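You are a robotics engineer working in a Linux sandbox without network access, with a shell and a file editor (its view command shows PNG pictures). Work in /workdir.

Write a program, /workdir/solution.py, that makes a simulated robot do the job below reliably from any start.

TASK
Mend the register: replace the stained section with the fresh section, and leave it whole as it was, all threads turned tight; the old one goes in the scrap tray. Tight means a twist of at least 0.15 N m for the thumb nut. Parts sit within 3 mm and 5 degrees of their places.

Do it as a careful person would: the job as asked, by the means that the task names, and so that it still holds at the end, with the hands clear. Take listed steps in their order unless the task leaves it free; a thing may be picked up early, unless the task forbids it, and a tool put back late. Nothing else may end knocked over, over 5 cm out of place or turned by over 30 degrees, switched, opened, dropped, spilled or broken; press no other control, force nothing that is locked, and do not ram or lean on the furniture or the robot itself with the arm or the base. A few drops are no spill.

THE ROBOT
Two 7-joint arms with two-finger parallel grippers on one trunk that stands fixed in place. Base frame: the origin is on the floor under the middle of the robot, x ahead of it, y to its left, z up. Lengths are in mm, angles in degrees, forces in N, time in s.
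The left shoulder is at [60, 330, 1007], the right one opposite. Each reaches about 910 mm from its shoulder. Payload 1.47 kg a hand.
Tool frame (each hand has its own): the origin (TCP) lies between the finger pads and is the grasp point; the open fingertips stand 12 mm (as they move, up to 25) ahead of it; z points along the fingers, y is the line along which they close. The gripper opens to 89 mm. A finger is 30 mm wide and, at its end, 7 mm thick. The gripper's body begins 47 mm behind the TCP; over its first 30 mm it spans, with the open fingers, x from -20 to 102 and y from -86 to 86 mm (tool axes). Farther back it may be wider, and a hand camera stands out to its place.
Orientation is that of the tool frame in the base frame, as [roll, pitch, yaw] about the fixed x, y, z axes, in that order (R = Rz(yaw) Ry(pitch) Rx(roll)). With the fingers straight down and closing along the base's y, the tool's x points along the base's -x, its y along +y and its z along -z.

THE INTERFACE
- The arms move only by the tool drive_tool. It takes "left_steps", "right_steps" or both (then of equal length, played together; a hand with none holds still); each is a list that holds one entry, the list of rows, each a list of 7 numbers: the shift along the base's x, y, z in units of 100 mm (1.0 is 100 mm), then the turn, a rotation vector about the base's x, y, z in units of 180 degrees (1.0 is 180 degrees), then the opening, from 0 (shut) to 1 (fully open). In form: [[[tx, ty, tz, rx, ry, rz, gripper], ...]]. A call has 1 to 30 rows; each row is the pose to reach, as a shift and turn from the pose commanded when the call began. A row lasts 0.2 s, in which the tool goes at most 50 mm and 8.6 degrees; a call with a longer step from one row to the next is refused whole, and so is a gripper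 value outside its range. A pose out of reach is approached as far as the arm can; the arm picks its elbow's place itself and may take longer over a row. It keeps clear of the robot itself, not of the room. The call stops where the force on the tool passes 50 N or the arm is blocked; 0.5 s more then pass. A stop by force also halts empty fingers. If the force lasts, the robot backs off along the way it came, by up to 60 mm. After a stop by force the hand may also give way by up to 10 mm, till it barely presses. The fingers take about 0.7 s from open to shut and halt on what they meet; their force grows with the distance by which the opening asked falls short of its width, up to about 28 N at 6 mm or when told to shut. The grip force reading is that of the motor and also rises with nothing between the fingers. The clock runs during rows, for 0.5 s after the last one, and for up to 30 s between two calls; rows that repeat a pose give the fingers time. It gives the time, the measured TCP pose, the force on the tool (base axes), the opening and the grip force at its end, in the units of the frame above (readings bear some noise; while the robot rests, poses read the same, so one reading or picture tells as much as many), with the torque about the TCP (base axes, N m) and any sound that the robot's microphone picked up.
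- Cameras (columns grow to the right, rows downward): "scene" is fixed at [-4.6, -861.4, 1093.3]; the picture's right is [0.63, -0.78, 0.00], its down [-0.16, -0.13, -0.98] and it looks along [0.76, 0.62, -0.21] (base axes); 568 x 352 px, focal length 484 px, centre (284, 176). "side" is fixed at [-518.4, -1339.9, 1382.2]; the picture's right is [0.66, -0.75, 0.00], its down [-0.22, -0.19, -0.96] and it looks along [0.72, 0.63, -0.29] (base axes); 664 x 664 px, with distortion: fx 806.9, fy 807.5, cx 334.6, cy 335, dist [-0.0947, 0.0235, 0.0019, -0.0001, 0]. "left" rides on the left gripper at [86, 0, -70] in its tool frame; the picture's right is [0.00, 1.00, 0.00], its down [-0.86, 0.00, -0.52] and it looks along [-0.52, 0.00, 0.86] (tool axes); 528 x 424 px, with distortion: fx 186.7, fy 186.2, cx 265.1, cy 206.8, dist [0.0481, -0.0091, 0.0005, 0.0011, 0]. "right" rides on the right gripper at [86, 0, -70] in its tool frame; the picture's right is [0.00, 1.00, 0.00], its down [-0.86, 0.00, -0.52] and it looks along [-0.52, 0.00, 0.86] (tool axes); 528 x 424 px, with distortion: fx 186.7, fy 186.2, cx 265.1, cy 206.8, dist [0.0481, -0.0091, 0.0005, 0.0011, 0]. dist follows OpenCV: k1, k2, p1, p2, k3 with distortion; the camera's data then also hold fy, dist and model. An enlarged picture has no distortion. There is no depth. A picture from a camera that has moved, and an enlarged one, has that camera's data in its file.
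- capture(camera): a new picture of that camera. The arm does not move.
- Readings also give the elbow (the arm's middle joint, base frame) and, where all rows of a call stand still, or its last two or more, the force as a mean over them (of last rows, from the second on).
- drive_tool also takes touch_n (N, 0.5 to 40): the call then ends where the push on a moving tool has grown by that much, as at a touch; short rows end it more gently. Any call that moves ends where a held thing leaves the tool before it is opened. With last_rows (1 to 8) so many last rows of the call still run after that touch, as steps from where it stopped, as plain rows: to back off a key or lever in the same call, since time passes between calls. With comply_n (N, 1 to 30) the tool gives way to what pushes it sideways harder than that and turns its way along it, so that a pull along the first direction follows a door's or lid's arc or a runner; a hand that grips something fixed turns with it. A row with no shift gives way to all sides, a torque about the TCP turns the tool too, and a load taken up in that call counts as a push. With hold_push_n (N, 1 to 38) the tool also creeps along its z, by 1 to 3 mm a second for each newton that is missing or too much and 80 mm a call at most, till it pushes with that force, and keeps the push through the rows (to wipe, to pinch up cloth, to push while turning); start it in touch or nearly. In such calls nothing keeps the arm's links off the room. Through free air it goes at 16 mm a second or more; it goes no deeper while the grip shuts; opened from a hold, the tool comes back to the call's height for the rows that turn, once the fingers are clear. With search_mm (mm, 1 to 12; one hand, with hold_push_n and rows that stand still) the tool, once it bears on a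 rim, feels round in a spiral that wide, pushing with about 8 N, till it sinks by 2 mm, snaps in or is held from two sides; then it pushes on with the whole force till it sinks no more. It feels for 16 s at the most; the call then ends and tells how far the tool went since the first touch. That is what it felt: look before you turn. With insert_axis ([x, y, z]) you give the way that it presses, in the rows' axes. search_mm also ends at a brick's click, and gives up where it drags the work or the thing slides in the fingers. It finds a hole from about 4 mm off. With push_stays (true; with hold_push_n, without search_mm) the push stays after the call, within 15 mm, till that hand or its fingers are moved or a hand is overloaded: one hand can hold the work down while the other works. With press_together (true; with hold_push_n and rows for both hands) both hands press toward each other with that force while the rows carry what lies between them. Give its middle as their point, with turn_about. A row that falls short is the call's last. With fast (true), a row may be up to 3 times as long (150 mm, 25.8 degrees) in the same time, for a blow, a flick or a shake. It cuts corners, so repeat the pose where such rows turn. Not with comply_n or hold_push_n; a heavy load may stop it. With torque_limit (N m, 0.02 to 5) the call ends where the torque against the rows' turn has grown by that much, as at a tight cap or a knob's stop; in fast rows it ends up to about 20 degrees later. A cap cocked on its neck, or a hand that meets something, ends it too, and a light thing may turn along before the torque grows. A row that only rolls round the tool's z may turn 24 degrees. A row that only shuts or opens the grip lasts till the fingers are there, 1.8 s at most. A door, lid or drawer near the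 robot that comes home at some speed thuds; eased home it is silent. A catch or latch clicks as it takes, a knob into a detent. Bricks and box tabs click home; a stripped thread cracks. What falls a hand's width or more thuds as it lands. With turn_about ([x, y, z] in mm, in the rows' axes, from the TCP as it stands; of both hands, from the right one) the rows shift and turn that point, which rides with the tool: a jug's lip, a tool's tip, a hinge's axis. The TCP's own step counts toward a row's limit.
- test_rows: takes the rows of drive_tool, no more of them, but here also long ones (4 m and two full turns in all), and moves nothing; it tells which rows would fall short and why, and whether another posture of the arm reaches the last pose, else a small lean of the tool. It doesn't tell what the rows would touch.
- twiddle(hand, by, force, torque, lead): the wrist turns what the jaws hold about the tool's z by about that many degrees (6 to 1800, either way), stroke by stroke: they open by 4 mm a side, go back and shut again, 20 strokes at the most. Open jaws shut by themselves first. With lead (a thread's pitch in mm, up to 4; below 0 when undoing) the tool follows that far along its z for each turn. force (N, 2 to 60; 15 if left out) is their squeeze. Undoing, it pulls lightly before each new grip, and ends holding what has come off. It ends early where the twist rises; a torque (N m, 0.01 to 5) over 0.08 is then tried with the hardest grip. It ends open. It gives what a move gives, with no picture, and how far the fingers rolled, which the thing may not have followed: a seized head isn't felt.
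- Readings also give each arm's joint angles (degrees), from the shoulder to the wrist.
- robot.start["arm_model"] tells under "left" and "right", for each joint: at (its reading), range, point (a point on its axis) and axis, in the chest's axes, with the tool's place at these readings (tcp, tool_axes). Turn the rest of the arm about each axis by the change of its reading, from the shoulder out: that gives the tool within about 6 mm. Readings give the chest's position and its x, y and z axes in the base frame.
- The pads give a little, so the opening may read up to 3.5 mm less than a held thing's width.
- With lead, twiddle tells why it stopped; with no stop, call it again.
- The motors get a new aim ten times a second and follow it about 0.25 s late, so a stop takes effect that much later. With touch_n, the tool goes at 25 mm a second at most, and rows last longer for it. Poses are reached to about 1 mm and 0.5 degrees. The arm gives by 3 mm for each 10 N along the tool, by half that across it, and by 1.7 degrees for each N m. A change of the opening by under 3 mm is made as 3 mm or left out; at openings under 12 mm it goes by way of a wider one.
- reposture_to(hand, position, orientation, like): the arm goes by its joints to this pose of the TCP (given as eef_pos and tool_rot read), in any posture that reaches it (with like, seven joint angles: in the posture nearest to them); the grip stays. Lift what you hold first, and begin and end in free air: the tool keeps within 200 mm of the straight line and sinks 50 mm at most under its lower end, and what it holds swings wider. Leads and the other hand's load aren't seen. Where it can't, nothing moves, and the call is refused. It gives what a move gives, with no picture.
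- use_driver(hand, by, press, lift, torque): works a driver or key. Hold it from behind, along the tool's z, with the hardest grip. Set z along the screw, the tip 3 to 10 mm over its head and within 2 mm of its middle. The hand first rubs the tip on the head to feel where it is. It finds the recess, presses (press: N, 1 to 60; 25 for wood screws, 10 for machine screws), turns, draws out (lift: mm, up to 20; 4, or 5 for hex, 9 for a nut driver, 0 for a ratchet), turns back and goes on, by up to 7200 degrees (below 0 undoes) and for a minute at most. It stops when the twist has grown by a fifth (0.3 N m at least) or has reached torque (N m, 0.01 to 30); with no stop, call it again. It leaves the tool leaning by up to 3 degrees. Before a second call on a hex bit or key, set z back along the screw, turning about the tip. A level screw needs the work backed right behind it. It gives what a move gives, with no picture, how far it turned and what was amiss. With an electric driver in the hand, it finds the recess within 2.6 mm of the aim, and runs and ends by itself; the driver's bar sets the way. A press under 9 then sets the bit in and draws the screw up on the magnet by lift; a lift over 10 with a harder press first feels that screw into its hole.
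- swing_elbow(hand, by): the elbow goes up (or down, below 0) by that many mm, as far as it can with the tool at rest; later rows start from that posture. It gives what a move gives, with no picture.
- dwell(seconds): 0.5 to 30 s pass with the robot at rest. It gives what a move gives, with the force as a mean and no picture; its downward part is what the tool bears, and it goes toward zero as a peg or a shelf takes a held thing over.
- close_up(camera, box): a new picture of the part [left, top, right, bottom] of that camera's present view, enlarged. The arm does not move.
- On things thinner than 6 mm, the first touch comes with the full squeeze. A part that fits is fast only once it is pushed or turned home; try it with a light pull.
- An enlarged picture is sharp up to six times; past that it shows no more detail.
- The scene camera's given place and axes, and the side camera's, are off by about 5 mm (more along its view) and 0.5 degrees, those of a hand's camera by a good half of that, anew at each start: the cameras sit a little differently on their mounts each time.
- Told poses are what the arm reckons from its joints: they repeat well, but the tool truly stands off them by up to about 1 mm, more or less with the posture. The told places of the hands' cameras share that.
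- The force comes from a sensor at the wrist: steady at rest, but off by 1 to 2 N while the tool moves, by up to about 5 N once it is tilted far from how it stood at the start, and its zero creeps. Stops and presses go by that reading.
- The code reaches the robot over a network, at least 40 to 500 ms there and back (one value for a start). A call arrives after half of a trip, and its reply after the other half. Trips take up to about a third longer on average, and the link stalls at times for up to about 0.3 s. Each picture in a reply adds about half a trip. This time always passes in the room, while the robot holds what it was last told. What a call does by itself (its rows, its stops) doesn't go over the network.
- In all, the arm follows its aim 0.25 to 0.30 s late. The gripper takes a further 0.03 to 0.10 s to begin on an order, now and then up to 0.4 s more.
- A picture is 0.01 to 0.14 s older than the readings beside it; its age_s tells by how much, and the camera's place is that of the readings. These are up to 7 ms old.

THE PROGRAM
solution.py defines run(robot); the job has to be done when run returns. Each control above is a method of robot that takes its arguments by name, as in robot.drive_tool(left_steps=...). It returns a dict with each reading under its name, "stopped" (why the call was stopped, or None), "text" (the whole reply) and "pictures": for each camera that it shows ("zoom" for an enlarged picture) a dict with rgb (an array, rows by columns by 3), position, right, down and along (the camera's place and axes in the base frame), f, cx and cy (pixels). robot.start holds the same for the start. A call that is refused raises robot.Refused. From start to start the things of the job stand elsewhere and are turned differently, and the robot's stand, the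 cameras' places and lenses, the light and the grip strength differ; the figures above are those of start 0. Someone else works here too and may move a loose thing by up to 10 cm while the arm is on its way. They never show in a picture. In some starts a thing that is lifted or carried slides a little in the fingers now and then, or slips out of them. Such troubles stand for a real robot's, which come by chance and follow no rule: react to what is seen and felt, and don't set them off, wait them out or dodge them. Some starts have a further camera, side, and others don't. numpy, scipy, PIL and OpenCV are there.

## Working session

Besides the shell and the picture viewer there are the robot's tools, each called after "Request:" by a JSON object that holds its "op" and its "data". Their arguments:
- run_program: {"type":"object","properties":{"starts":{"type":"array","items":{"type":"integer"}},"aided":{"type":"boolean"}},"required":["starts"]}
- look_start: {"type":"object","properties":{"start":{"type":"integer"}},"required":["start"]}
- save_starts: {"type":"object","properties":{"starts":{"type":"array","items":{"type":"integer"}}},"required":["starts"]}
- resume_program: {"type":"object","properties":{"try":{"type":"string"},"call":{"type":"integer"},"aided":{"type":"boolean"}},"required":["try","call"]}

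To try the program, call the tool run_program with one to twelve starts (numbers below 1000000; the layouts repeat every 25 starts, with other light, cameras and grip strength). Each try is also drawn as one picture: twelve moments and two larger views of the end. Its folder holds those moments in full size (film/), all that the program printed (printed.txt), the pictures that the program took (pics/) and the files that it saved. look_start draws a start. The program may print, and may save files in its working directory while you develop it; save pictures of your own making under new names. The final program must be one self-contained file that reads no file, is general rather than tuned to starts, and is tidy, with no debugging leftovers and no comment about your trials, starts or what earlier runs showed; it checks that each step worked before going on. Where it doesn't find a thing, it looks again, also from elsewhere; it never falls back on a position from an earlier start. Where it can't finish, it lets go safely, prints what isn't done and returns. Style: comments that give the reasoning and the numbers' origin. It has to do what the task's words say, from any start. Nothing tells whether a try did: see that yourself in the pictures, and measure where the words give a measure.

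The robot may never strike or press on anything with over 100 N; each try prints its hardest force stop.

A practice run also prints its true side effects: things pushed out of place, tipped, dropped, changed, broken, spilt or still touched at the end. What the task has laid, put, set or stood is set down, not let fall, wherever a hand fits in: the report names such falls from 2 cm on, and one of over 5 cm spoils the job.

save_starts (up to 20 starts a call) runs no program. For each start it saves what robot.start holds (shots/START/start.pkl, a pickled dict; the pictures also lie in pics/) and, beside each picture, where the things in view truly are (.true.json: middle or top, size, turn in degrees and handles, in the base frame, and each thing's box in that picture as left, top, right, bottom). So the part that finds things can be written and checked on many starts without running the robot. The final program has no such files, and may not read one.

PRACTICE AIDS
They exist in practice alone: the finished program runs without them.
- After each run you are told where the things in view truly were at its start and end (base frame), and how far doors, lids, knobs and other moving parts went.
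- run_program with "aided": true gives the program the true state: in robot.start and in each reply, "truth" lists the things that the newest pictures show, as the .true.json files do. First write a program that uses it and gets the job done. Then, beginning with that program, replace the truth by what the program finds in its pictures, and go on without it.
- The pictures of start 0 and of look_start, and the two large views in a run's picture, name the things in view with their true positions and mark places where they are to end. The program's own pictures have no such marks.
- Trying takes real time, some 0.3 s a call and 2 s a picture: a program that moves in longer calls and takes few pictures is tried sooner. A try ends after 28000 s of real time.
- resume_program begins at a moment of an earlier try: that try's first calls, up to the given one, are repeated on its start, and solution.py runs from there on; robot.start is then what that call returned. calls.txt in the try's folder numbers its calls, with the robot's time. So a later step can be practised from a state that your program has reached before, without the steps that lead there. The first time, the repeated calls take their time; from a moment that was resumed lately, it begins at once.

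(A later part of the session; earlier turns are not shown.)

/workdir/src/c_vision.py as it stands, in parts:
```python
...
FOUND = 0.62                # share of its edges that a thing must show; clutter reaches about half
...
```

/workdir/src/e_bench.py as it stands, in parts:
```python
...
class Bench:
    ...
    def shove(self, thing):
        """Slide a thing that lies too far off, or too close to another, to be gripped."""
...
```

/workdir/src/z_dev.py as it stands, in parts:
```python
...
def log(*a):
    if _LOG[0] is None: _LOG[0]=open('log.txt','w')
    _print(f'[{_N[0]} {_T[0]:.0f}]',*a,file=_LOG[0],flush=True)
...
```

Request:
{"op": "run_program", "data": {"starts": [5,1,7,12,18,6], "aided": true}}

```text
start 5: the program ran to its end; ended at 766 s after 423 calls; force stops 0; side effects: none; picture: runs/017_start5/film.png
truly, at the start (base frame, mm): register back board middle [629.0, -17.0, 778.0], turned -115.0 degrees; blue section middle [629.0, -18.0, 760.0], turned -115.0 degrees; pink section middle [629.0, -18.0, 769.0], turned -115.0 degrees; yellow section middle [629.0, -18.0, 778.0], turned -115.0 degrees; fresh section middle [829.0, 64.0, 752.0], turned -102.0 degrees; register front board middle [629.0, -17.0, 795.0], turned -115.0 degrees; thumb nut middle [667.0, 26.0, 805.0], turned -115.0 degrees; thumb nut middle [619.0, -74.0, 805.0], turned -115.0 degrees; stained section middle [629.0, -18.0, 787.0], turned -115.0 degrees; scrap tray top [700.0, -228.0, 751.0], turned -60.0 degrees
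truly, at the end (base frame, mm): register back board middle [629.0, -16.0, 778.0], turned -113.0 degrees; blue section middle [629.0, -16.0, 760.0], turned -113.0 degrees; pink section middle [629.0, -16.0, 769.0], turned -113.0 degrees; yellow section middle [629.0, -16.0, 778.0], turned -113.0 degrees; fresh section middle [630.0, -16.0, 787.0], turned -113.0 degrees; register front board middle [564.0, 32.0, 751.0], turned -110.0 degrees; thumb nut middle [652.0, 125.0, 753.0], turned 162.0 degrees; thumb nut middle [594.0, -118.0, 753.0], turned 148.0 degrees; stained section middle [700.0, -228.0, 756.0], turned 30.0 degrees; scrap tray top [700.0, -228.0, 751.0], turned -60.0 degrees; short work board middle [699.0, -98.0, 743.0], turned -88.0 degrees; scrap tray middle [700.0, -228.0, 760.0], turned -60.0 degrees; laundry basket middle [1037.0, 59.0, 793.0], turned -89.0 degrees; blue t-shirt middle [1041.0, 68.0, 781.0], its own corners (two of the hem, then the upper outer ends) [[961.0, 58.0, 748.0], [1033.0, 71.0, 748.0], [1091.0, -29.0, 748.0], [985.0, 143.0, 748.0]], the middle of its top edge [1129.0, 46.0, 755.0], 20% lying open
Setback: the fresh section slipped out of the fingers.
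STUCK put the cover on the cover is not to be seen
sim 765.5 calls 423 real 997

start 1: the program ran to its end; ended at 369 s after 199 calls; force stops 0; side effects: none; picture: runs/017_start1/film.png
truly, at the start (base frame, mm): register back board middle [588.0, -6.0, 788.0], turned -75.0 degrees; blue section middle [589.0, -6.0, 769.0], turned -75.0 degrees; pink section middle [589.0, -6.0, 778.0], turned -75.0 degrees; yellow section middle [589.0, -6.0, 787.0], turned -75.0 degrees; fresh section middle [794.0, 160.0, 761.0], turned -42.0 degrees; register front board middle [588.0, -6.0, 804.0], turned -75.0 degrees; thumb nut middle [590.0, 51.0, 814.0], turned -75.0 degrees; thumb nut middle [617.0, -55.0, 814.0], turned -75.0 degrees; stained section middle [589.0, -6.0, 796.0], turned -75.0 degrees; scrap tray top [630.0, -257.0, 761.0], turned -60.0 degrees; scrap tray middle [630.0, -257.0, 769.0], turned -60.0 degrees; short work board middle [681.0, -106.0, 752.0], turned -93.0 degrees
truly, at the end (base frame, mm): register back board middle [589.0, -7.0, 788.0], turned -73.0 degrees; blue section middle [590.0, -7.0, 769.0], turned -73.0 degrees; pink section middle [590.0, -7.0, 778.0], turned -73.0 degrees; yellow section middle [590.0, -7.0, 787.0], turned -73.0 degrees; fresh section middle [700.0, 125.0, 761.0], turned -41.0 degrees; register front board middle [631.0, -11.0, 804.0], turned 78.0 degrees; thumb nut middle [551.0, 145.0, 762.0], turned -160.0 degrees; thumb nut middle [567.0, -111.0, 762.0], turned 48.0 degrees; stained section middle [589.0, -7.0, 796.0], turned -73.0 degrees; scrap tray top [630.0, -257.0, 761.0], turned -60.0 degrees; short work board middle [681.0, -106.0, 752.0], turned -93.0 degrees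; scrap tray middle [630.0, -257.0, 769.0], turned -60.0 degrees; laundry basket middle [1026.0, 32.0, 803.0], turned -95.0 degrees; blue t-shirt middle [1030.0, 40.0, 790.0], its own corners (two of the hem, then the upper outer ends) [[950.0, 39.0, 757.0], [1022.0, 44.0, 757.0], [1071.0, -61.0, 757.0], [982.0, 120.0, 757.0]], the middle of its top edge [1116.0, 10.0, 764.0], 20% lying open
Setback: the left hand does not get to its place.
Setback: the left hand does not get to its place.
Setback: the left hand does not get to its place.
Setback: the left hand does not get to its place.
Setback: the left hand does not get to its place.
Setback: the left hand does not get to its place.
STUCK take the cover off the left hand does not get to its place
sim 369.1 calls 199 real 532

start 7: the program ran to its end; ended at 538 s after 288 calls; force stops 0; side effects: none; picture: runs/017_start7/film.png
truly, at the start (base frame, mm): register back board middle [682.0, 119.0, 784.0], turned -70.0 degrees; blue section middle [683.0, 119.0, 766.0], turned -70.0 degrees; pink section middle [683.0, 119.0, 775.0], turned -70.0 degrees; yellow section middle [683.0, 119.0, 784.0], turned -70.0 degrees; fresh section middle [718.0, -44.0, 758.0], turned 166.0 degrees; register front board middle [682.0, 119.0, 801.0], turned -70.0 degrees; thumb nut middle [678.0, 176.0, 810.0], turned -70.0 degrees; thumb nut middle [717.0, 73.0, 810.0], turned -70.0 degrees; stained section middle [683.0, 119.0, 793.0], turned -70.0 degrees; scrap tray top [706.0, -272.0, 757.0], turned -94.0 degrees; short work board middle [674.0, -39.0, 749.0], turned -94.0 degrees; scrap tray middle [706.0, -272.0, 766.0], turned -94.0 degrees
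truly, at the end (base frame, mm): register back board middle [566.0, 14.0, 784.0], turned -104.0 degrees; blue section middle [566.0, 14.0, 766.0], turned -104.0 degrees; pink section middle [566.0, 14.0, 775.0], turned -103.0 degrees; yellow section middle [566.0, 14.0, 784.0], turned -103.0 degrees; fresh section middle [706.0, 38.0, 758.0], turned 165.0 degrees; register front board middle [633.0, 171.0, 757.0], turned 166.0 degrees; thumb nut middle [688.0, 248.0, 759.0], turned 157.0 degrees; thumb nut middle [549.0, -94.0, 759.0], turned 178.0 degrees; stained section middle [667.0, -182.0, 758.0], turned 175.0 degrees; scrap tray top [706.0, -272.0, 757.0], turned -94.0 degrees; scrap tray middle [706.0, -272.0, 766.0], turned -94.0 degrees; short work board middle [674.0, -39.0, 749.0], turned -94.0 degrees; register leaflet middle [980.0, -310.0, 877.0], turned -98.0 degrees; blue miniature book middle [813.0, -182.0, 491.0], turned -93.0 degrees
Setback: the fresh section is not between the fingers.
Setback: the right hand does not get to its place.
Setback: the right hand does not get to its place.
Setback: the right hand does not get to its place.
Setback: the right hand does not get to its place.
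Setback: the right hand does not get to its place.
Setback: the right hand does not get to its place.
Setback: the right hand does not get to its place.
STUCK put the stained section in the scrap tray the right hand does not get to its place
sim 538.2 calls 288 real 734

start 12: the program ran to its end; ended at 232 s after 117 calls; force stops 0; side effects: none; picture: runs/017_start12/film.png
truly, at the start (base frame, mm): register back board middle [624.0, 3.0, 771.0], turned -73.0 degrees; blue section middle [625.0, 3.0, 753.0], turned -73.0 degrees; pink section middle [625.0, 3.0, 762.0], turned -73.0 degrees; yellow section middle [625.0, 3.0, 771.0], turned -73.0 degrees; fresh section middle [792.0, 152.0, 745.0], turned -148.0 degrees; register front board middle [624.0, 3.0, 788.0], turned -73.0 degrees; thumb nut middle [624.0, 60.0, 798.0], turned -73.0 degrees; thumb nut middle [656.0, -45.0, 798.0], turned -73.0 degrees; stained section middle [625.0, 3.0, 780.0], turned -73.0 degrees; scrap tray top [737.0, -273.0, 744.0], turned -91.0 degrees; short work board middle [691.0, -42.0, 736.0], turned -91.0 degrees
truly, at the end (base frame, mm): register back board middle [625.0, 2.0, 771.0], turned -72.0 degrees; blue section middle [625.0, 3.0, 753.0], turned -72.0 degrees; pink section middle [625.0, 3.0, 762.0], turned -72.0 degrees; yellow section middle [625.0, 3.0, 771.0], turned -72.0 degrees; fresh section middle [719.0, 185.0, 745.0], turned -178.0 degrees; register front board middle [625.0, 2.0, 788.0], turned -72.0 degrees; thumb nut middle [623.0, 60.0, 804.0], turned -156.0 degrees; thumb nut middle [657.0, -45.0, 798.0], turned -72.0 degrees; stained section middle [625.0, 3.0, 780.0], turned -72.0 degrees; scrap tray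 top [737.0, -273.0, 744.0], turned -91.0 degrees; short work board middle [691.0, -42.0, 736.0], turned -91.0 degrees; scrap tray middle [737.0, -273.0, 753.0], turned -91.0 degrees; laundry basket middle [1038.0, 99.0, 786.0], turned -91.0 degrees; blue t-shirt middle [1043.0, 108.0, 773.0], its own corners (two of the hem, then the upper outer ends) [[963.0, 102.0, 741.0], [1034.0, 111.0, 741.0], [1089.0, 8.0, 740.0], [990.0, 185.0, 740.0]], the middle of its top edge [1130.0, 82.0, 748.0], 20% lying open
Setback: the thumb nut slipped out of the fingers.
STUCK take the first nut off the thumb nut is not to be seen
sim 231.8 calls 117 real 270

start 18: the program ran to its end; ended at 160 s after 143 calls; force stops 0; side effects: none; picture: runs/017_start18/film.png
truly, at the start (base frame, mm): register back board middle [707.0, -46.0, 771.0], turned -137.0 degrees; blue section middle [708.0, -46.0, 752.0], turned -137.0 degrees; pink section middle [708.0, -46.0, 761.0], turned -137.0 degrees; yellow section middle [708.0, -46.0, 770.0], turned -137.0 degrees; fresh section middle [721.0, 161.0, 744.0], turned 82.0 degrees; register front board middle [707.0, -46.0, 788.0], turned -137.0 degrees; thumb nut middle [758.0, -20.0, 797.0], turned -137.0 degrees; thumb nut middle [678.0, -95.0, 797.0], turned -137.0 degrees; stained section middle [708.0, -46.0, 779.0], turned -137.0 degrees; scrap tray top [761.0, -238.0, 744.0], turned -92.0 degrees
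truly, at the end (base frame, mm): register back board middle [599.0, 2.0, 771.0], turned -90.0 degrees; blue section middle [599.0, 2.0, 752.0], turned -90.0 degrees; pink section middle [599.0, 2.0, 761.0], turned -90.0 degrees; yellow section middle [599.0, 2.0, 770.0], turned -90.0 degrees; fresh section middle [721.0, 161.0, 744.0], turned 82.0 degrees; register front board middle [599.0, 2.0, 788.0], turned -90.0 degrees; thumb nut middle [615.0, 57.0, 797.0], turned -90.0 degrees; thumb nut middle [615.0, -53.0, 797.0], turned -90.0 degrees; stained section middle [599.0, 2.0, 779.0], turned -90.0 degrees; scrap tray top [761.0, -238.0, 744.0], turned -92.0 degrees; short work board middle [719.0, -6.0, 735.0], turned -92.0 degrees; scrap tray middle [761.0, -238.0, 752.0], turned -92.0 degrees; laundry basket middle [1055.0, 35.0, 786.0], turned -94.0 degrees
Setback: the left camera's views of the register disagree.
Setback: the left camera's views of the register disagree.
Setback: the left camera's views of the register disagree.
Setback: the left camera's views of the register disagree.
Setback: the left camera's views of the register disagree.
Setback: the left camera's views of the register disagree.
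Setback: the left camera's views of the register disagree.
Setback: the left camera's views of the register disagree.
STUCK calibrate the left camera the left camera's views of the register disagree
sim 160.0 calls 143 real 179

start 6: the program ran to its end; ended at 471 s after 281 calls; force stops 0; side effects: none; picture: runs/017_start6/film.png
truly, at the start (base frame, mm): register back board middle [725.0, 126.0, 782.0], turned -40.0 degrees; blue section middle [725.0, 127.0, 764.0], turned -40.0 degrees; pink section middle [725.0, 127.0, 773.0], turned -40.0 degrees; yellow section middle [725.0, 127.0, 782.0], turned -40.0 degrees; fresh section middle [897.0, 280.0, 756.0], turned -107.0 degrees; register front board middle [725.0, 126.0, 799.0], turned -40.0 degrees; thumb nut middle [693.0, 174.0, 809.0], turned -40.0 degrees; thumb nut middle [777.0, 103.0, 809.0], turned -40.0 degrees; stained section middle [725.0, 127.0, 791.0], turned -40.0 degrees; scrap tray top [692.0, -171.0, 755.0], turned 175.0 degrees; scrap tray middle [692.0, -171.0, 764.0], turned 175.0 degrees
truly, at the end (base frame, mm): register back board middle [633.0, 68.0, 782.0], turned -88.0 degrees; blue section middle [634.0, 68.0, 764.0], turned -88.0 degrees; pink section middle [634.0, 68.0, 773.0], turned -88.0 degrees; yellow section middle [634.0, 68.0, 782.0], turned -88.0 degrees; fresh section middle [768.0, 262.0, 756.0], turned -106.0 degrees; register front board middle [621.0, 239.0, 755.0], turned -148.0 degrees; thumb nut middle [724.0, 114.0, 757.0], turned 172.0 degrees; thumb nut middle [679.0, 202.0, 757.0], turned -169.0 degrees; stained section middle [633.0, 68.0, 791.0], turned -88.0 degrees; scrap tray top [692.0, -171.0, 755.0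], turned 175.0 degrees; short work board middle [784.0, -35.0, 747.0], turned -86.0 degrees; scrap tray middle [692.0, -171.0, 764.0], turned 175.0 degrees
Setback: the right hand does not get to its place.
Setback: the right hand does not get to its place.
Setback: the right hand does not get to its place.
Setback: the right hand does not get to its place.
Setback: the right hand does not get to its place.
Setback: the right hand does not get to its place.
Setback: the right hand does not get to its place.
Setback: the right hand does not get to its place.
STUCK put the stained section in the scrap tray the right hand does not get to its place
sim 470.9 calls 281 real 645
```

```bash
cd /workdir && cat > dr <<'E'
#!/bin/bash
for r in "$@"; do echo -n "$r: "; grep -h "DROP\|FOUND\|MISHAP\|  [lr] shove.*touch" /workdir/runs/$r/log.txt | grep -v "MISHAP dropped" | sed 's/^\[\([0-9]*\) [0-9]*\] */\1:/; s/[lr] shove.*/SHOVE/; s/MISHAP \(.\{0,36\}\).*/!\1/; s/the //g; s/ section//; s/thumb //; s/\.[0-9]\([ )]\)/\1/g' | tr '\n' ' '; echo; done
E
chmod +x dr; ./dr 017_start{5,1,7,12,6}; for r in 1 7 6; do grep -B3 -m1 "does not get" runs/017_start$r/log.txt | sed 's/  */ /g; s/, / /g' | cut -c1-150|head -3; done; W=160 ./lg 017_start18 50 59 | grep calib | cut -c1-170 | tail -7; python3 tv.py 017_start5 392 394 396 017_start12 86 88 90 017_start18 52 56
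```

```text
017_start5: 47:SHOVE 58:SHOVE 66:SHOVE 98:DROP nut (-65 9 73 y62 t0) 118:FOUND nut (-65 8 55 y112) 128:DROP nut (-80 -0 74 y95 t0) 134:FOUND nut (-77 3 53 y118) 179:DROP nut (103 10 73 y60 t0) 185:FOUND nut (105 8 0 y118) 212:DROP stained (0 -0 67 y0) 219:FOUND stained (-0 0 35 y-0 t0) 231:DROP stained (6 8 74 y-165 t0) 238:FOUND stained (12 -58 -0 y178) 247:SHOVE 280:!fresh slipped out of the 288:FOUND fresh (-162 29 0 y20) 302:DROP fresh (-89 15 74 y11 t0) 309:FOUND fresh (-101 49 5 y18 t7) 341:DROP fresh (-136 27 74 y37) 348:FOUND fresh (-136 26 0 y36) 388:DROP cover (-20 -32 74 y3 t0) 423:!cover is not to be seen 
017_start1: 123:DROP nut (88 -39 73 y32 t0) 129:FOUND nut (93 -51 -0 y74) 138:DROP cover (0 -0 73 y141 t0) 145:FOUND cover (0 3 47 y134 t6) 155:DROP cover (13 21 76 y157 t2) 162:FOUND cover (16 36 44 y151 t33) 169:!left hand does not get to its pl 175:!left hand does not get to its pl 181:!left hand does not get to its pl 187:!left hand does not get to its pl 193:!left hand does not get to its pl 199:!left hand does not get to its pl 
017_start7: 63:!fresh is not between the 78:FOUND fresh (-59 128 -0 y-89) 144:DROP nut (98 9 75 y58 t0) 151:FOUND nut (108 10 -1 y105) 161:DROP cover (-166 7 75 y-39 t0) 168:FOUND cover (-171 8 0 y-40) 177:DROP cover (-171 8 74 y-5 t0) 184:FOUND cover (-173 7 0 y-4) 218:DROP stained (196 159 37 y-65 t0) 225:FOUND stained (167 142 -0 y-81) 234:!right hand does not get to its p 243:!right hand does not get to its p 252:!right hand does not get to its p 261:!right hand does not get to its p 270:!right hand does not get to its p 279:!right hand does not get to its p 288:!right hand does not get to its p 
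017_start12: 83:!nut slipped out of fin 117:!nut is not to be seen 
017_start6: 61:SHOVE 69:SHOVE 150:DROP cover (-11 -0 75 y-2 t0) 157:FOUND cover (-10 -0 55 y-1 t22) 166:DROP cover (-14 84 85 y-19 t0) 172:FOUND cover (-22 77 10 y-14 t5) 217:!right hand does not get to its p 226:!right hand does not get to its p 235:!right hand does not get to its p 244:!right hand does not get to its p 253:!right hand does not get to its p 262:!right hand does not get to its p 271:!right hand does not get to its p 281:!right hand does not get to its p 
[167 338] l settle<descend<reach_for 2 [638.0 -3.6 905.9] [-168.2 23.4 78.0] F [-0.3 -0.5 -0.3] T [0.07 -0.03 -0.02] g 68.1 J7 119.8 ['left hand out o
[168 338] l settle<descend<reach_for 2 [632.6 -15.0 899.6] [-168.2 23.4 78.5] F [0.0 -0.3 -0.1] T [0.04 -0.02 -0.02] g 68.1 J7 122.3 ['left hand out o
[169 339] l settle<descend<reach_for 1 [631.7 -17.1 898.6] [-168.2 23.4 78.5] F [-0.2 -0.2 0.0] T [0.05 -0.03 0.0] g 68.1 J7 122.5 
[232 456] r settle<descend<shove 4 [565.7 -175.7 867.4] [179.5 0.0 -152.5] F [0.2 0.5 0.0] T [-0.08 0.04 -0.02] g 15.6 J7 175.8 ['right hand out of re
[233 457] r settle<descend<shove 4 [565.3 -176.5 866.3] [179.2 0.4 -153.1] F [0.1 0.5 0.2] T [-0.08 0.02 -0.01] g 15.6 J7 175.8 ['right hand out of re
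[234 458] r settle<descend<shove 4 [565.4 -178.1 864.2] [178.8 0.1 -153.6] F [0.1 0.4 0.1] T [-0.07 0.02 -0.01] g 15.6 J7 175.8 ['right hand out of re
[215 405] r settle<descend<reach_for 5 [648.2 -5.8 896.3] [-179.9 0.0 -90.1] F [0.3 0.3 0.2] T [-0.06 0.03 0.0] g 66.8 J7 144.7 ['right hand out of re
[216 406] r settle<descend<reach_for 5 [646.9 -5.0 895.1] [-179.9 0.0 -90.1] F [0.5 0.4 0.3] T [-0.07 0.06 0.0] g 66.8 J7 144.9 ['right hand out of re
[217 406] r settle<descend<reach_for 5 [646.7 -3.6 892.8] [-179.9 0.0 -90.1] F [0.4 0.4 0.5] T [-0.06 0.05 0.01] g 66.8 J7 145.0 ['right hand out of r
[50 68] fit look<approach<inspect<calibrate [50] (599.1 1.9 740 y-90.2) -> (596.7 5.9 740.1 y-90.2) q=0.54 
[50 68] fit look<approach<inspect<calibrate [50] (596.7 5.9 740.1 y89.8) -> (596.7 6.5 740.1 y89.8) q=0.31 
```

View /workdir/view/m.png

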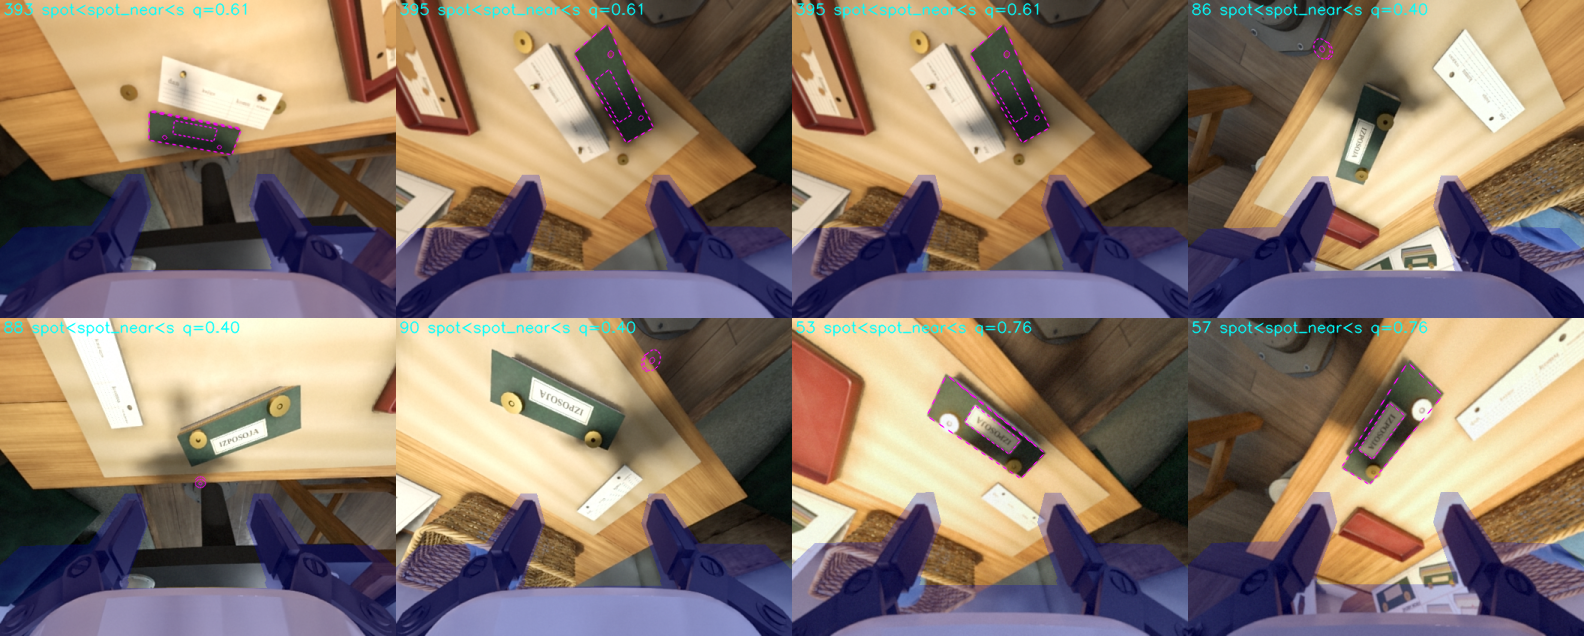

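```bash
cd /workdir && wc -l src/*.py && cat src/a_geometry.py src/b_things.py
```

```text
   97 src/a_geometry.py
  108 src/b_things.py
  227 src/c_vision.py
  234 src/d_arm.py
  530 src/e_bench.py
  282 src/f_job.py
   88 src/z_dev.py
 1566 total
"""Mend the register: exchange its stained section for the fresh one.

The register is a stack of plates on two posts, shut by a cover and two thumb nuts. It is
set where both hands reach it, opened, mended, shut again and put back where it stood.
Everything is found by fitting its known outline to the pictures of the hand cameras;
the height of the work board is found by touch. Units: mm, degrees, N and N m.
"""
from contextlib import suppress
from itertools import groupby, product

import cv2
import numpy as np
from scipy import ndimage
from scipy.spatial.transform import Rotation as Rot

UP = np.array([0.0, 0.0, 1.0])


class Mishap(Exception):
    """A step went wrong; another try may do."""


class Stuck(Exception):
    """The job cannot go on."""


# --------------------------------------------------------------------------- geometry

def heading(angle):
    a = np.radians(angle)
    return np.array([np.cos(a), np.sin(a), 0.0])


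def wrap(angle, period=360.0):
    return (angle + period / 2) % period - period / 2


def at(xy, z):
    return np.array([xy[0], xy[1], z], float)


def box_corners(xs, ys, zs):
    return np.array(list(product(xs, ys, zs)), float)


def rectangle(length, width, x=0.0, y=0.0):
    return np.array([[1, 1], [-1, 1], [-1, -1], [1, -1]]) * [length / 2, width / 2] + [x, y]


def circle(radius, x=0.0, y=0.0, n=12):
    a = (np.arange(n) + 0.5) * 2 * np.pi / n
    return np.c_[np.cos(a), np.sin(a)] * radius / np.cos(np.pi / n) + [x, y]


class Pose:
    """A place and a turn. Calling it takes points from its own axes to its parent's."""

    def __init__(self, p, yaw=0.0, R=None):
        self.p = np.array(p, float)
        self.R = Rot.from_euler("z", yaw, degrees=True) if R is None else R

    def __call__(self, points):
        return self.p + np.asarray(points, float) @ self.R.as_matrix().T

    def __mul__(self, other):
        return Pose(self(other.p), R=self.R * other.R)

    @property
    def yaw(self):
        x = self.R.apply([1, 0, 0])
        return np.degrees(np.arctan2(x[1], x[0]))

    @property
    def tilt(self):
        return np.degrees(np.arccos(np.clip(self.R.apply(UP)[2], -1, 1)))

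    def inv(self):
        return Pose(-self.R.inv().apply(self.p), R=self.R.inv())

    def nudged(self, d):
        """Shifted by d[:3] and turned by the rotation vector d[3:], in its own axes."""
        return self * Pose(d[:3], R=Rot.from_rotvec(d[3:], degrees=True))

    def turned(self, angle):
        return self * Pose(np.zeros(3), angle)

    def shifted(self, by):
        return Pose(self.p + by, R=self.R)

    def level(self, z):
        return Pose(at(self.p, z), self.yaw)

    def close_to(self, other, distance, angle):
        turn = np.degrees((self.R.inv() * other.R).magnitude())
        return np.linalg.norm(self.p - other.p) <= distance and turn <= angle


# --------------------------------------------------------------------------- the things

# A thing's pose is the middle of its underside; x runs along it and y toward its holes.
# All sizes are those of the parts themselves. The stack is an 8 mm back board, four
# sections of 8.9 mm, of which the stained one is the uppermost, and an 8 mm cover.
SECTION_SEAT, COVER_SEAT, NUT_SEAT, POST_TOP = 34.7, 43.6, 51.6, 62.0
POSTS = np.array([[-55.0, 16.0, 0.0], [55.0, 16.0, 0.0]])
THREAD_PITCH = 1.0
NUT_FREE = NUT_SEAT + 6.5   # here a nut leaves the thread; the post's end is plain
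TRAY_FLOOR, BOARD_THICKNESS = 4.0, 9.0
# The white that the stain leaves of its section's top sheet, on either side of it.
UNSTAINED = ([(-51, 8.8), (-82, 8.8), (-82, -26), (-53, -26), (-66, -15.5), (-57.5, -6.5), (-58, 2.5)],
             [(82, 8.8), (-7, 8.8), (-1.5, 2.5), (-1.5, -7), (2.5, -9.5), (10, -4), (24, -4), (30.5, -9),
              (34.5, -18.5), (22, -26), (82, -26)])

# Weights on the relative change of red, green and blue that make it rise across an edge
# toward the inside of a thing of that colour. Where they sum to about nothing, the edge
# of a shadow gives no answer. ANY takes every change.
DARK, BRIGHT, WHITE, PALE = (-1, 0.4, 0), (0.5, 0.5, 0), (-1.2, 0, 2), (-1, 0, 1.5)
YELLOW, RED, BRASS, ANY = (-4, 4.3, 0), (1, -2, 0.5), (0.7, 0, -1.4), (0, 0, 0)


class Outline:
    """A closed contour at height z, in short pieces. With wall, a side of that colour runs down to z = 0."""

    def __init__(self, corners, z, cue, wall=None, piece=14.0, weight=1.0):
        self.corners, self.z, self.cue, self.wall, self.weight = corners, z, np.array(cue, float), wall, weight
        mids, halves = [], []
        for a, b in zip(corners, np.roll(corners, -1, 0)):
            n = max(1, round(np.linalg.norm(b - a) / piece))
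            mids += [at(a + (b - a) * (k + 0.5) / n, z) for k in range(n)]
            halves += [at((b - a) * 0.4 / n, 0.0)] * n
        self.mids, self.halves = np.array(mids), np.array(halves)

    def pieces(self, eye):
        """Middle, half length, cue and weight of each edge piece that shows from this eye."""
        facing = np.sum(np.cross(self.halves, UP) * (eye - self.mids), 1) > 0
        for mid, half, faces_eye in zip(self.mids, self.halves, facing):
            if self.wall and faces_eye:
                # The wall's foot is the border; its top is a crease of uncertain contrast.
                yield at(mid, 0.0), half, self.wall, self.weight
                yield mid, half, ANY, 0.4 * self.weight
            else:
                yield mid, half, self.cue, self.weight


class Post:
    """The silhouette of a post from height z up: 6 mm thick, with a 0.8 mm chamfer at its tip."""

    def __init__(self, foot, z):
        self.foot, self.z = foot, z

    def pieces(self, eye):
        away = np.degrees(np.arctan2(*(self.foot - eye)[1::-1]))
        for side, z in product((-1, 1), np.arange(POST_TOP - 2.5, self.z + 3, -3.0)):
            yield at(self.foot, z) + 3 * heading(away + 90 * side), -1.3 * side * UP, BRASS, 0.6
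        for angle in away + np.arange(-60, 61, 30):
            yield at(self.foot, POST_TOP - 0.8) + 3 * heading(angle), 0.5 * heading(angle + 90), BRASS, 0.6


def face(name, z, wall):
    """What shows of a plate whose top is at z. The first outline is the one to search for."""
    if name == "cover":
        label = Outline(rectangle(80.7, 26.5, 0, -7.8), z + 0.2, BRIGHT, piece=9)
        return [Outline(rectangle(170, 56), z, DARK, wall), label]
    rim = rectangle(168, 55, 0, 0.5)
    if name == "stained section":
        # Its rim is tan like the board, so it is searched for by its clean end and known by its stain.
        patches = [Outline(np.array(patch), z, WHITE, piece=10) for patch in UNSTAINED]
        return [Outline(rectangle(52, 35, 56, -8.6), z, WHITE, piece=52, weight=0), *patches,
                Outline(rim, z, ANY, wall, weight=0.5)]
    return [Outline(rim, z, WHITE if name == "fresh section" else YELLOW, wall)]


def holes(z, cue=ANY):
    return [Outline(circle(3.8, x, y, 10), z, cue, weight=0.7) for x, y, _ in POSTS]


class Thing:
    def __init__(self, name, size, shape, grip_height=2.0, seat=None):
        self.name, self.size, self.shape = name, np.array(size, float), shape
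        self.grip_height = grip_height      # of the fingertips over its underside
        self.seat = seat                    # its pose in the register, while it is part of that
        self.pose = None
        self.lost = False                   # it is not at that pose any more, and may lie on something
        self.blocks = [(0, 0, *size)]       # x, y, length, width and top of what is solid in it

    def depth(self, points):
        """How deep the deepest of the points lies in or under the thing; below 0 if all are clear of it."""
        local, blocks = self.pose.inv()(points).reshape(-1, 1, 3), np.array(self.blocks)
        within = blocks[:, 2:4] / 2 - np.abs(local[..., :2] - blocks[:, :2])
        return np.minimum(within.min(-1), blocks[:, 4] - local[..., 2]).max()

    def corners(self, pose=None, margin=0.0):
        x, y = self.size[:2] / 2 + margin
        return (pose or self.pose)(box_corners((-x, x), (-y, y), (0, self.size[2])))

    def extent(self, angle):
        """Half its size along a level line at this angle to its length."""
        return np.abs(heading(angle)) @ self.size / 2

    def apart(self, places, yaw, other, pose):
        """The gap to another thing at a pose if this one lay at these places, along the best dividing axis."""
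        return np.max([np.abs((places - pose.p) @ heading(axis))
                       - self.extent(axis - yaw) - other.extent(axis - pose.yaw)
                       for axis in (yaw, yaw + 90, pose.yaw, pose.yaw + 90)], 0)
```

```bash
cd /workdir && cat src/d_arm.py
```

```text
# --------------------------------------------------------------------------- moving

FINGERS_DOWN = Rot.from_euler("xyz", [180, 0, 180], degrees=True)
FULL_GAP = 89.0
STRETCH_LIMIT = 636.0       # from shoulder to wrist; the straight arm measures 649
GIVE = 0.3                  # mm that the hand yields to each newton along the fingers
TOUCH = 3.0                 # just over the error of the force reading in motion
CLEAR = 110.0               # of the TCP over the board: the fingertips pass 20 mm over the posts


def hand_pose(stance):
    """A stance is x, y, z, the yaw of the upright hand and then its lean about x and y.

    The yaw counts on past a full turn, as the wrist does; changing it alone rolls the wrist."""
    lean = Rot.from_rotvec(at(stance[4:], 0), degrees=True)
    return Pose(stance[:3], R=lean * Rot.from_euler("z", stance[3], degrees=True) * FINGERS_DOWN)


def upright(p, yaw):
    return hand_pose(np.r_[p, yaw, 0, 0])


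def tips_at(point, yaw, lean, gap):
    """The hand with its fingertips over a point and their lowest corner at that height.

    It leans about the closing line with the camera uppermost, so both tips stay level."""
    corner = 15 * np.sin(np.radians(abs(lean)))     # half a finger's width
    return upright(point + corner * UP, yaw).nudged([0, 0, 0, 0, lean, 0]) * Pose(-tip_length(gap) * UP)


def finger_points(gap, play):
    """The ends and flanks of the fingers, 2 mm oversize, as they shut by this play a side to the gap.

    A finger is 8.5 mm thick at its tip, 15 mm from 9 mm up, and flares out from 42 mm up."""
    profile = [(1 - play, 0), (0, 0), (5, 0), (10.5, 0), (14, 9), (17, 9), *product((0, 8, 17), (25, 42)),
               *((17 + flare, 42 + flare) for flare in range(5, 35, 5))]
    return np.array([(x, side * (gap / 2 + play + out), tip_length(gap) - up)
                     for x in np.linspace(-17, 17, 7) for side in (-1, 1) for out, up in profile])


class Arm:
    """One arm with its hand and camera."""

    def __init__(self, robot, name):
        self.robot, self.name = robot, name
        self.side = 1 if name == "left" else -1
        self.shoulder = np.array(robot.start["chest position"]) + [60.0, 330.0 * self.side, 0.0]
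        self.read(robot.start)
        self.aim, self.aim_gap = self.measured, self.gap    # the stance and opening last commanded
        self.mount = np.zeros(6)            # how the camera truly sits, against what is told
        self.lens = View(robot.start["pictures"][name], self.mount, self.hand, self.gap)
        self.camera_seat = self.hand.inv() * self.lens.told
        self.floor = -np.inf                # the board's height as this arm feels it
        self.held = self.grip = None        # what it carries, and that thing's pose in the hand

    def read(self, reply):
        keys = "eef_pos", "tool_rot", "joint angles", "ft_force", "ft_torque", "finger_gap"
        position, angles, joints, force, torque, self.gap = (reply[f"{self.name}_{key}"] for key in keys)
        self.hand = Pose(position, R=Rot.from_euler("xyz", angles, degrees=True))
        self.force, self.twist = np.array(force, float), torque[2]
        # The last joint tells which way the wrist is wound: it reads about 45 at mid_yaw.
        self.measured = self.stance(self.hand, roll=self.side * (joints[6] - 45))

    # ---- reach

    def span(self, places):
        return np.linalg.norm((places - self.shoulder)[..., :2], axis=-1)

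    def azimuth(self, p):
        return np.degrees(np.arctan2(*(p - self.shoulder)[1::-1]))

    def mid_yaw(self, p):
        """The yaw at which the wrist can roll half a turn either way."""
        return self.azimuth(p) + 202 * self.side

    def roll(self, pose=None):
        """How far from there the wrist would be rolled at a pose, or is now."""
        stance = self.stance(pose, roll=0) if pose else self.aim
        return stance[3] - self.mid_yaw(stance[:3])

    def easy_yaw(self, p):
        """The yaw at a place that leaves the wrist as it is, but off the ends of its range."""
        return self.mid_yaw(p) + np.clip(self.roll(), -135, 135)

    def stretch(self, pose):
        """From shoulder to wrist, which by the arm's model is 247 mm behind the TCP and 76 mm off its axis."""
        x, y, z = pose.inv()(self.shoulder)
        return np.hypot(z + 247, np.hypot(x, y) - 76)

    def drawn_in(self, pose):
        """The nearest pose within reach, for places from which the hand only looks."""
        while self.stretch(pose) > STRETCH_LIMIT:
            pose = pose.shifted(-3 * heading(self.azimuth(pose.p)))
        return pose

    # ---- rows

    def stance(self, pose, roll=None):
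        """The stance of a pose, with the yaw nearest the present one or else nearest this roll of the wrist."""
        axis = np.cross(-UP, pose.R.apply(UP))
        sine = max(np.linalg.norm(axis), 1e-9)
        lean = axis / sine * np.degrees(np.arcsin(min(sine, 1.0)))
        yaw = Pose(pose.p, R=Rot.from_rotvec(-lean, degrees=True) * pose.R * FINGERS_DOWN.inv()).yaw
        near = self.aim[3] if roll is None else self.mid_yaw(pose.p) + roll
        return np.r_[pose.p, near + wrap(yaw - near), lean[:2]]

    def play(self, stances, gaps=None, **options):
        """Drive through the stances; tells whether the touch or torque limit in options ended that."""
        gaps = np.broadcast_to(self.aim_gap if gaps is None else gaps, len(stances))
        for first in range(0, len(stances), 30):
            origin, rows = hand_pose(self.aim), []
            for stance, gap in zip(stances[first:first + 30], gaps[first:]):
                turn = (hand_pose(stance).R * origin.R.inv()).as_rotvec(degrees=True)
                rows.append(np.r_[(stance[:3] - origin.p) / 100, turn / 180, min(gap / FULL_GAP, 1)].tolist())
            reply = self.robot.drive_tool(**{self.name + "_steps": [rows]}, **options)
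            self.read(reply)
            self.aim, self.aim_gap = stance, gap
            if reply["stopped"] or not self.hand.close_to(hand_pose(stance), 10, 10):
                self.aim = self.measured
            elif "hold_push_n" in options:
                self.aim = self.measured - [0, 0, GIVE * self.force[2], 0, 0, 0]
            elif np.linalg.norm(self.force) < 1.5:
                # The arm moves in steps of about 1 mm, so only part of a miss is a lasting error.
                self.aim = stance + 0.3 * (self.measured - stance)
            if self.held and (self.gap < 0.6 * self.held.size[1] or "left the tool" in (reply["stopped"] or "")):
                raise Mishap(f"the {self.lose().name} slipped out of the fingers")
            if reply["stopped"] and not options:
                raise Mishap(f"the {self.name} arm was stopped: {reply['stopped']}")
            if reply["stopped"]:
                return True
        return False

    def lose(self):
        thing, self.held = self.held, None
        thing.pose, thing.lost = (self.hand * self.grip).level(self.floor), True
        return thing

    def route(self, goal, step):
        """Stances from the present aim to the goal, within a row's limits of 8.6 degrees, or 24 for a bare roll.

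        What the way leaves over of the roll is done at its nearer, more upright end."""
        start, change = self.aim, goal - self.aim
        lean = np.linalg.norm(change[4:])
        count = int(np.ceil(max(np.linalg.norm(change[:3]) / step, lean / 7, 1)))
        on_the_way = 0.9 * np.sqrt((7.5 * count) ** 2 - lean ** 2)
        rest = np.eye(6)[3] * (change[3] - np.clip(change[3], -on_the_way, on_the_way))
        legs = [(change - rest, count), (rest, int(np.ceil(abs(rest[3]) / 23)))]
        if self.span(goal[:3]) + 10 * np.hypot(*goal[4:]) > self.span(start[:3]) + 10 * np.hypot(*start[4:]):
            legs.reverse()
        return start + np.cumsum([leg / rows for leg, rows in legs for _ in range(rows)], axis=0)

    # ---- moves

    def move(self, pose, step=30.0, **options):
        return self.play(self.route(self.stance(pose), step), **options)

    def shift(self, by, step=30.0, **options):
        return self.move(hand_pose(self.aim).shifted(by), step, **options)

    def fingers(self, gap):
        self.play([self.aim], gap)

    def rise(self):
        if self.aim[2] < self.floor + CLEAR - 10:
            self.shift((self.floor + CLEAR - self.aim[2]) * UP, step=20)

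    def travel(self, pose, gap=FULL_GAP):
        """Take the empty hand over everything to a pose, or to above it."""
        self.rise()
        goal = self.stance(self.drawn_in(pose.shifted(max(self.floor + CLEAR - pose.p[2], 0) * UP)), roll=0)
        self.play([*self.route(goal, 45), goal], gap)

    def retire(self):
        """Wait beside the trunk, out of the other arm's way."""
        place = np.array([400.0, 380.0 * self.side, 980.0])
        if np.linalg.norm(self.hand.p - place) > 20:
            self.travel(upright(place, self.easy_yaw(place)))

    def settle(self, pose):
        """Go to a nearby pose in free air, as closely as the arm can."""
        for _ in range(3):
            self.move(pose, step=20)
            if self.hand.close_to(pose, 1.2, 0.8):
                return
        if not self.hand.close_to(pose, 3, 3):
            raise Mishap(f"the {self.name} hand does not get to its place")

    def lower(self, z):
        """Sink to the height z, or until something is touched."""
        return self.shift((z - self.aim[2]) * UP, step=4, touch_n=TOUCH)

    def feel_for_hole(self):
        """Feel round in a spiral until the held part sinks, push it lightly as far as it goes, and ease off."""
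        self.play([self.aim] * 3, hold_push_n=6, search_mm=4)
        self.move(self.hand)

    def weigh(self):
        """The downward force on the hand, as a mean at rest."""
        self.play([self.aim] * 5)
        return -self.force[2]

    def feel_height(self, point, doubt):
        """The height of a surface that is expected within doubt of the point, or None."""
        gap = 12        # the tips come down on either side of a post, but on a nut
        pose = tips_at(point, self.easy_yaw(point), 0, gap)
        self.travel(pose, gap)
        self.settle(pose.shifted(doubt * UP))
        height = self.hand.p[2] - tip_length(gap) if self.lower(pose.p[2] - doubt) else None
        self.rise()
        return height

    # ---- pictures

    def view(self, points=None, mask_load=True):
        """A new picture, enlarged (up to the sixfold that stays sharp) to just show the points."""
        if points is None:
            picture = self.robot.capture(camera=self.name)["pictures"][self.name]
        else:
            whole = np.array(self.lens.free.shape[::-1])
            pixels = np.clip(self.lens.project(points, (self.hand * self.camera_seat).nudged(self.mount)), 0, whole)
            size = whole * max(*(np.ptp(pixels, axis=0) / whole), 1 / 6)
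            corner = np.clip((pixels.min(0) + pixels.max(0) - size) / 2, 0, whole - size)
            box = [int(v) for v in (*corner, *(corner + size))]
            picture = self.robot.close_up(camera=self.name, box=box)["pictures"]["zoom"]
        view = View(picture, self.mount, self.hand, self.gap)
        if self.held and mask_load:
            view.hide(self.held.corners(self.hand * self.grip, margin=2))
        return view

    def details(self, points):
        """One close view of the 20 mm round each point."""
        return [self.view(p + box_corners(*[(-20, 20)] * 2, (-10, 10)), mask_load=False) for p in points]
```

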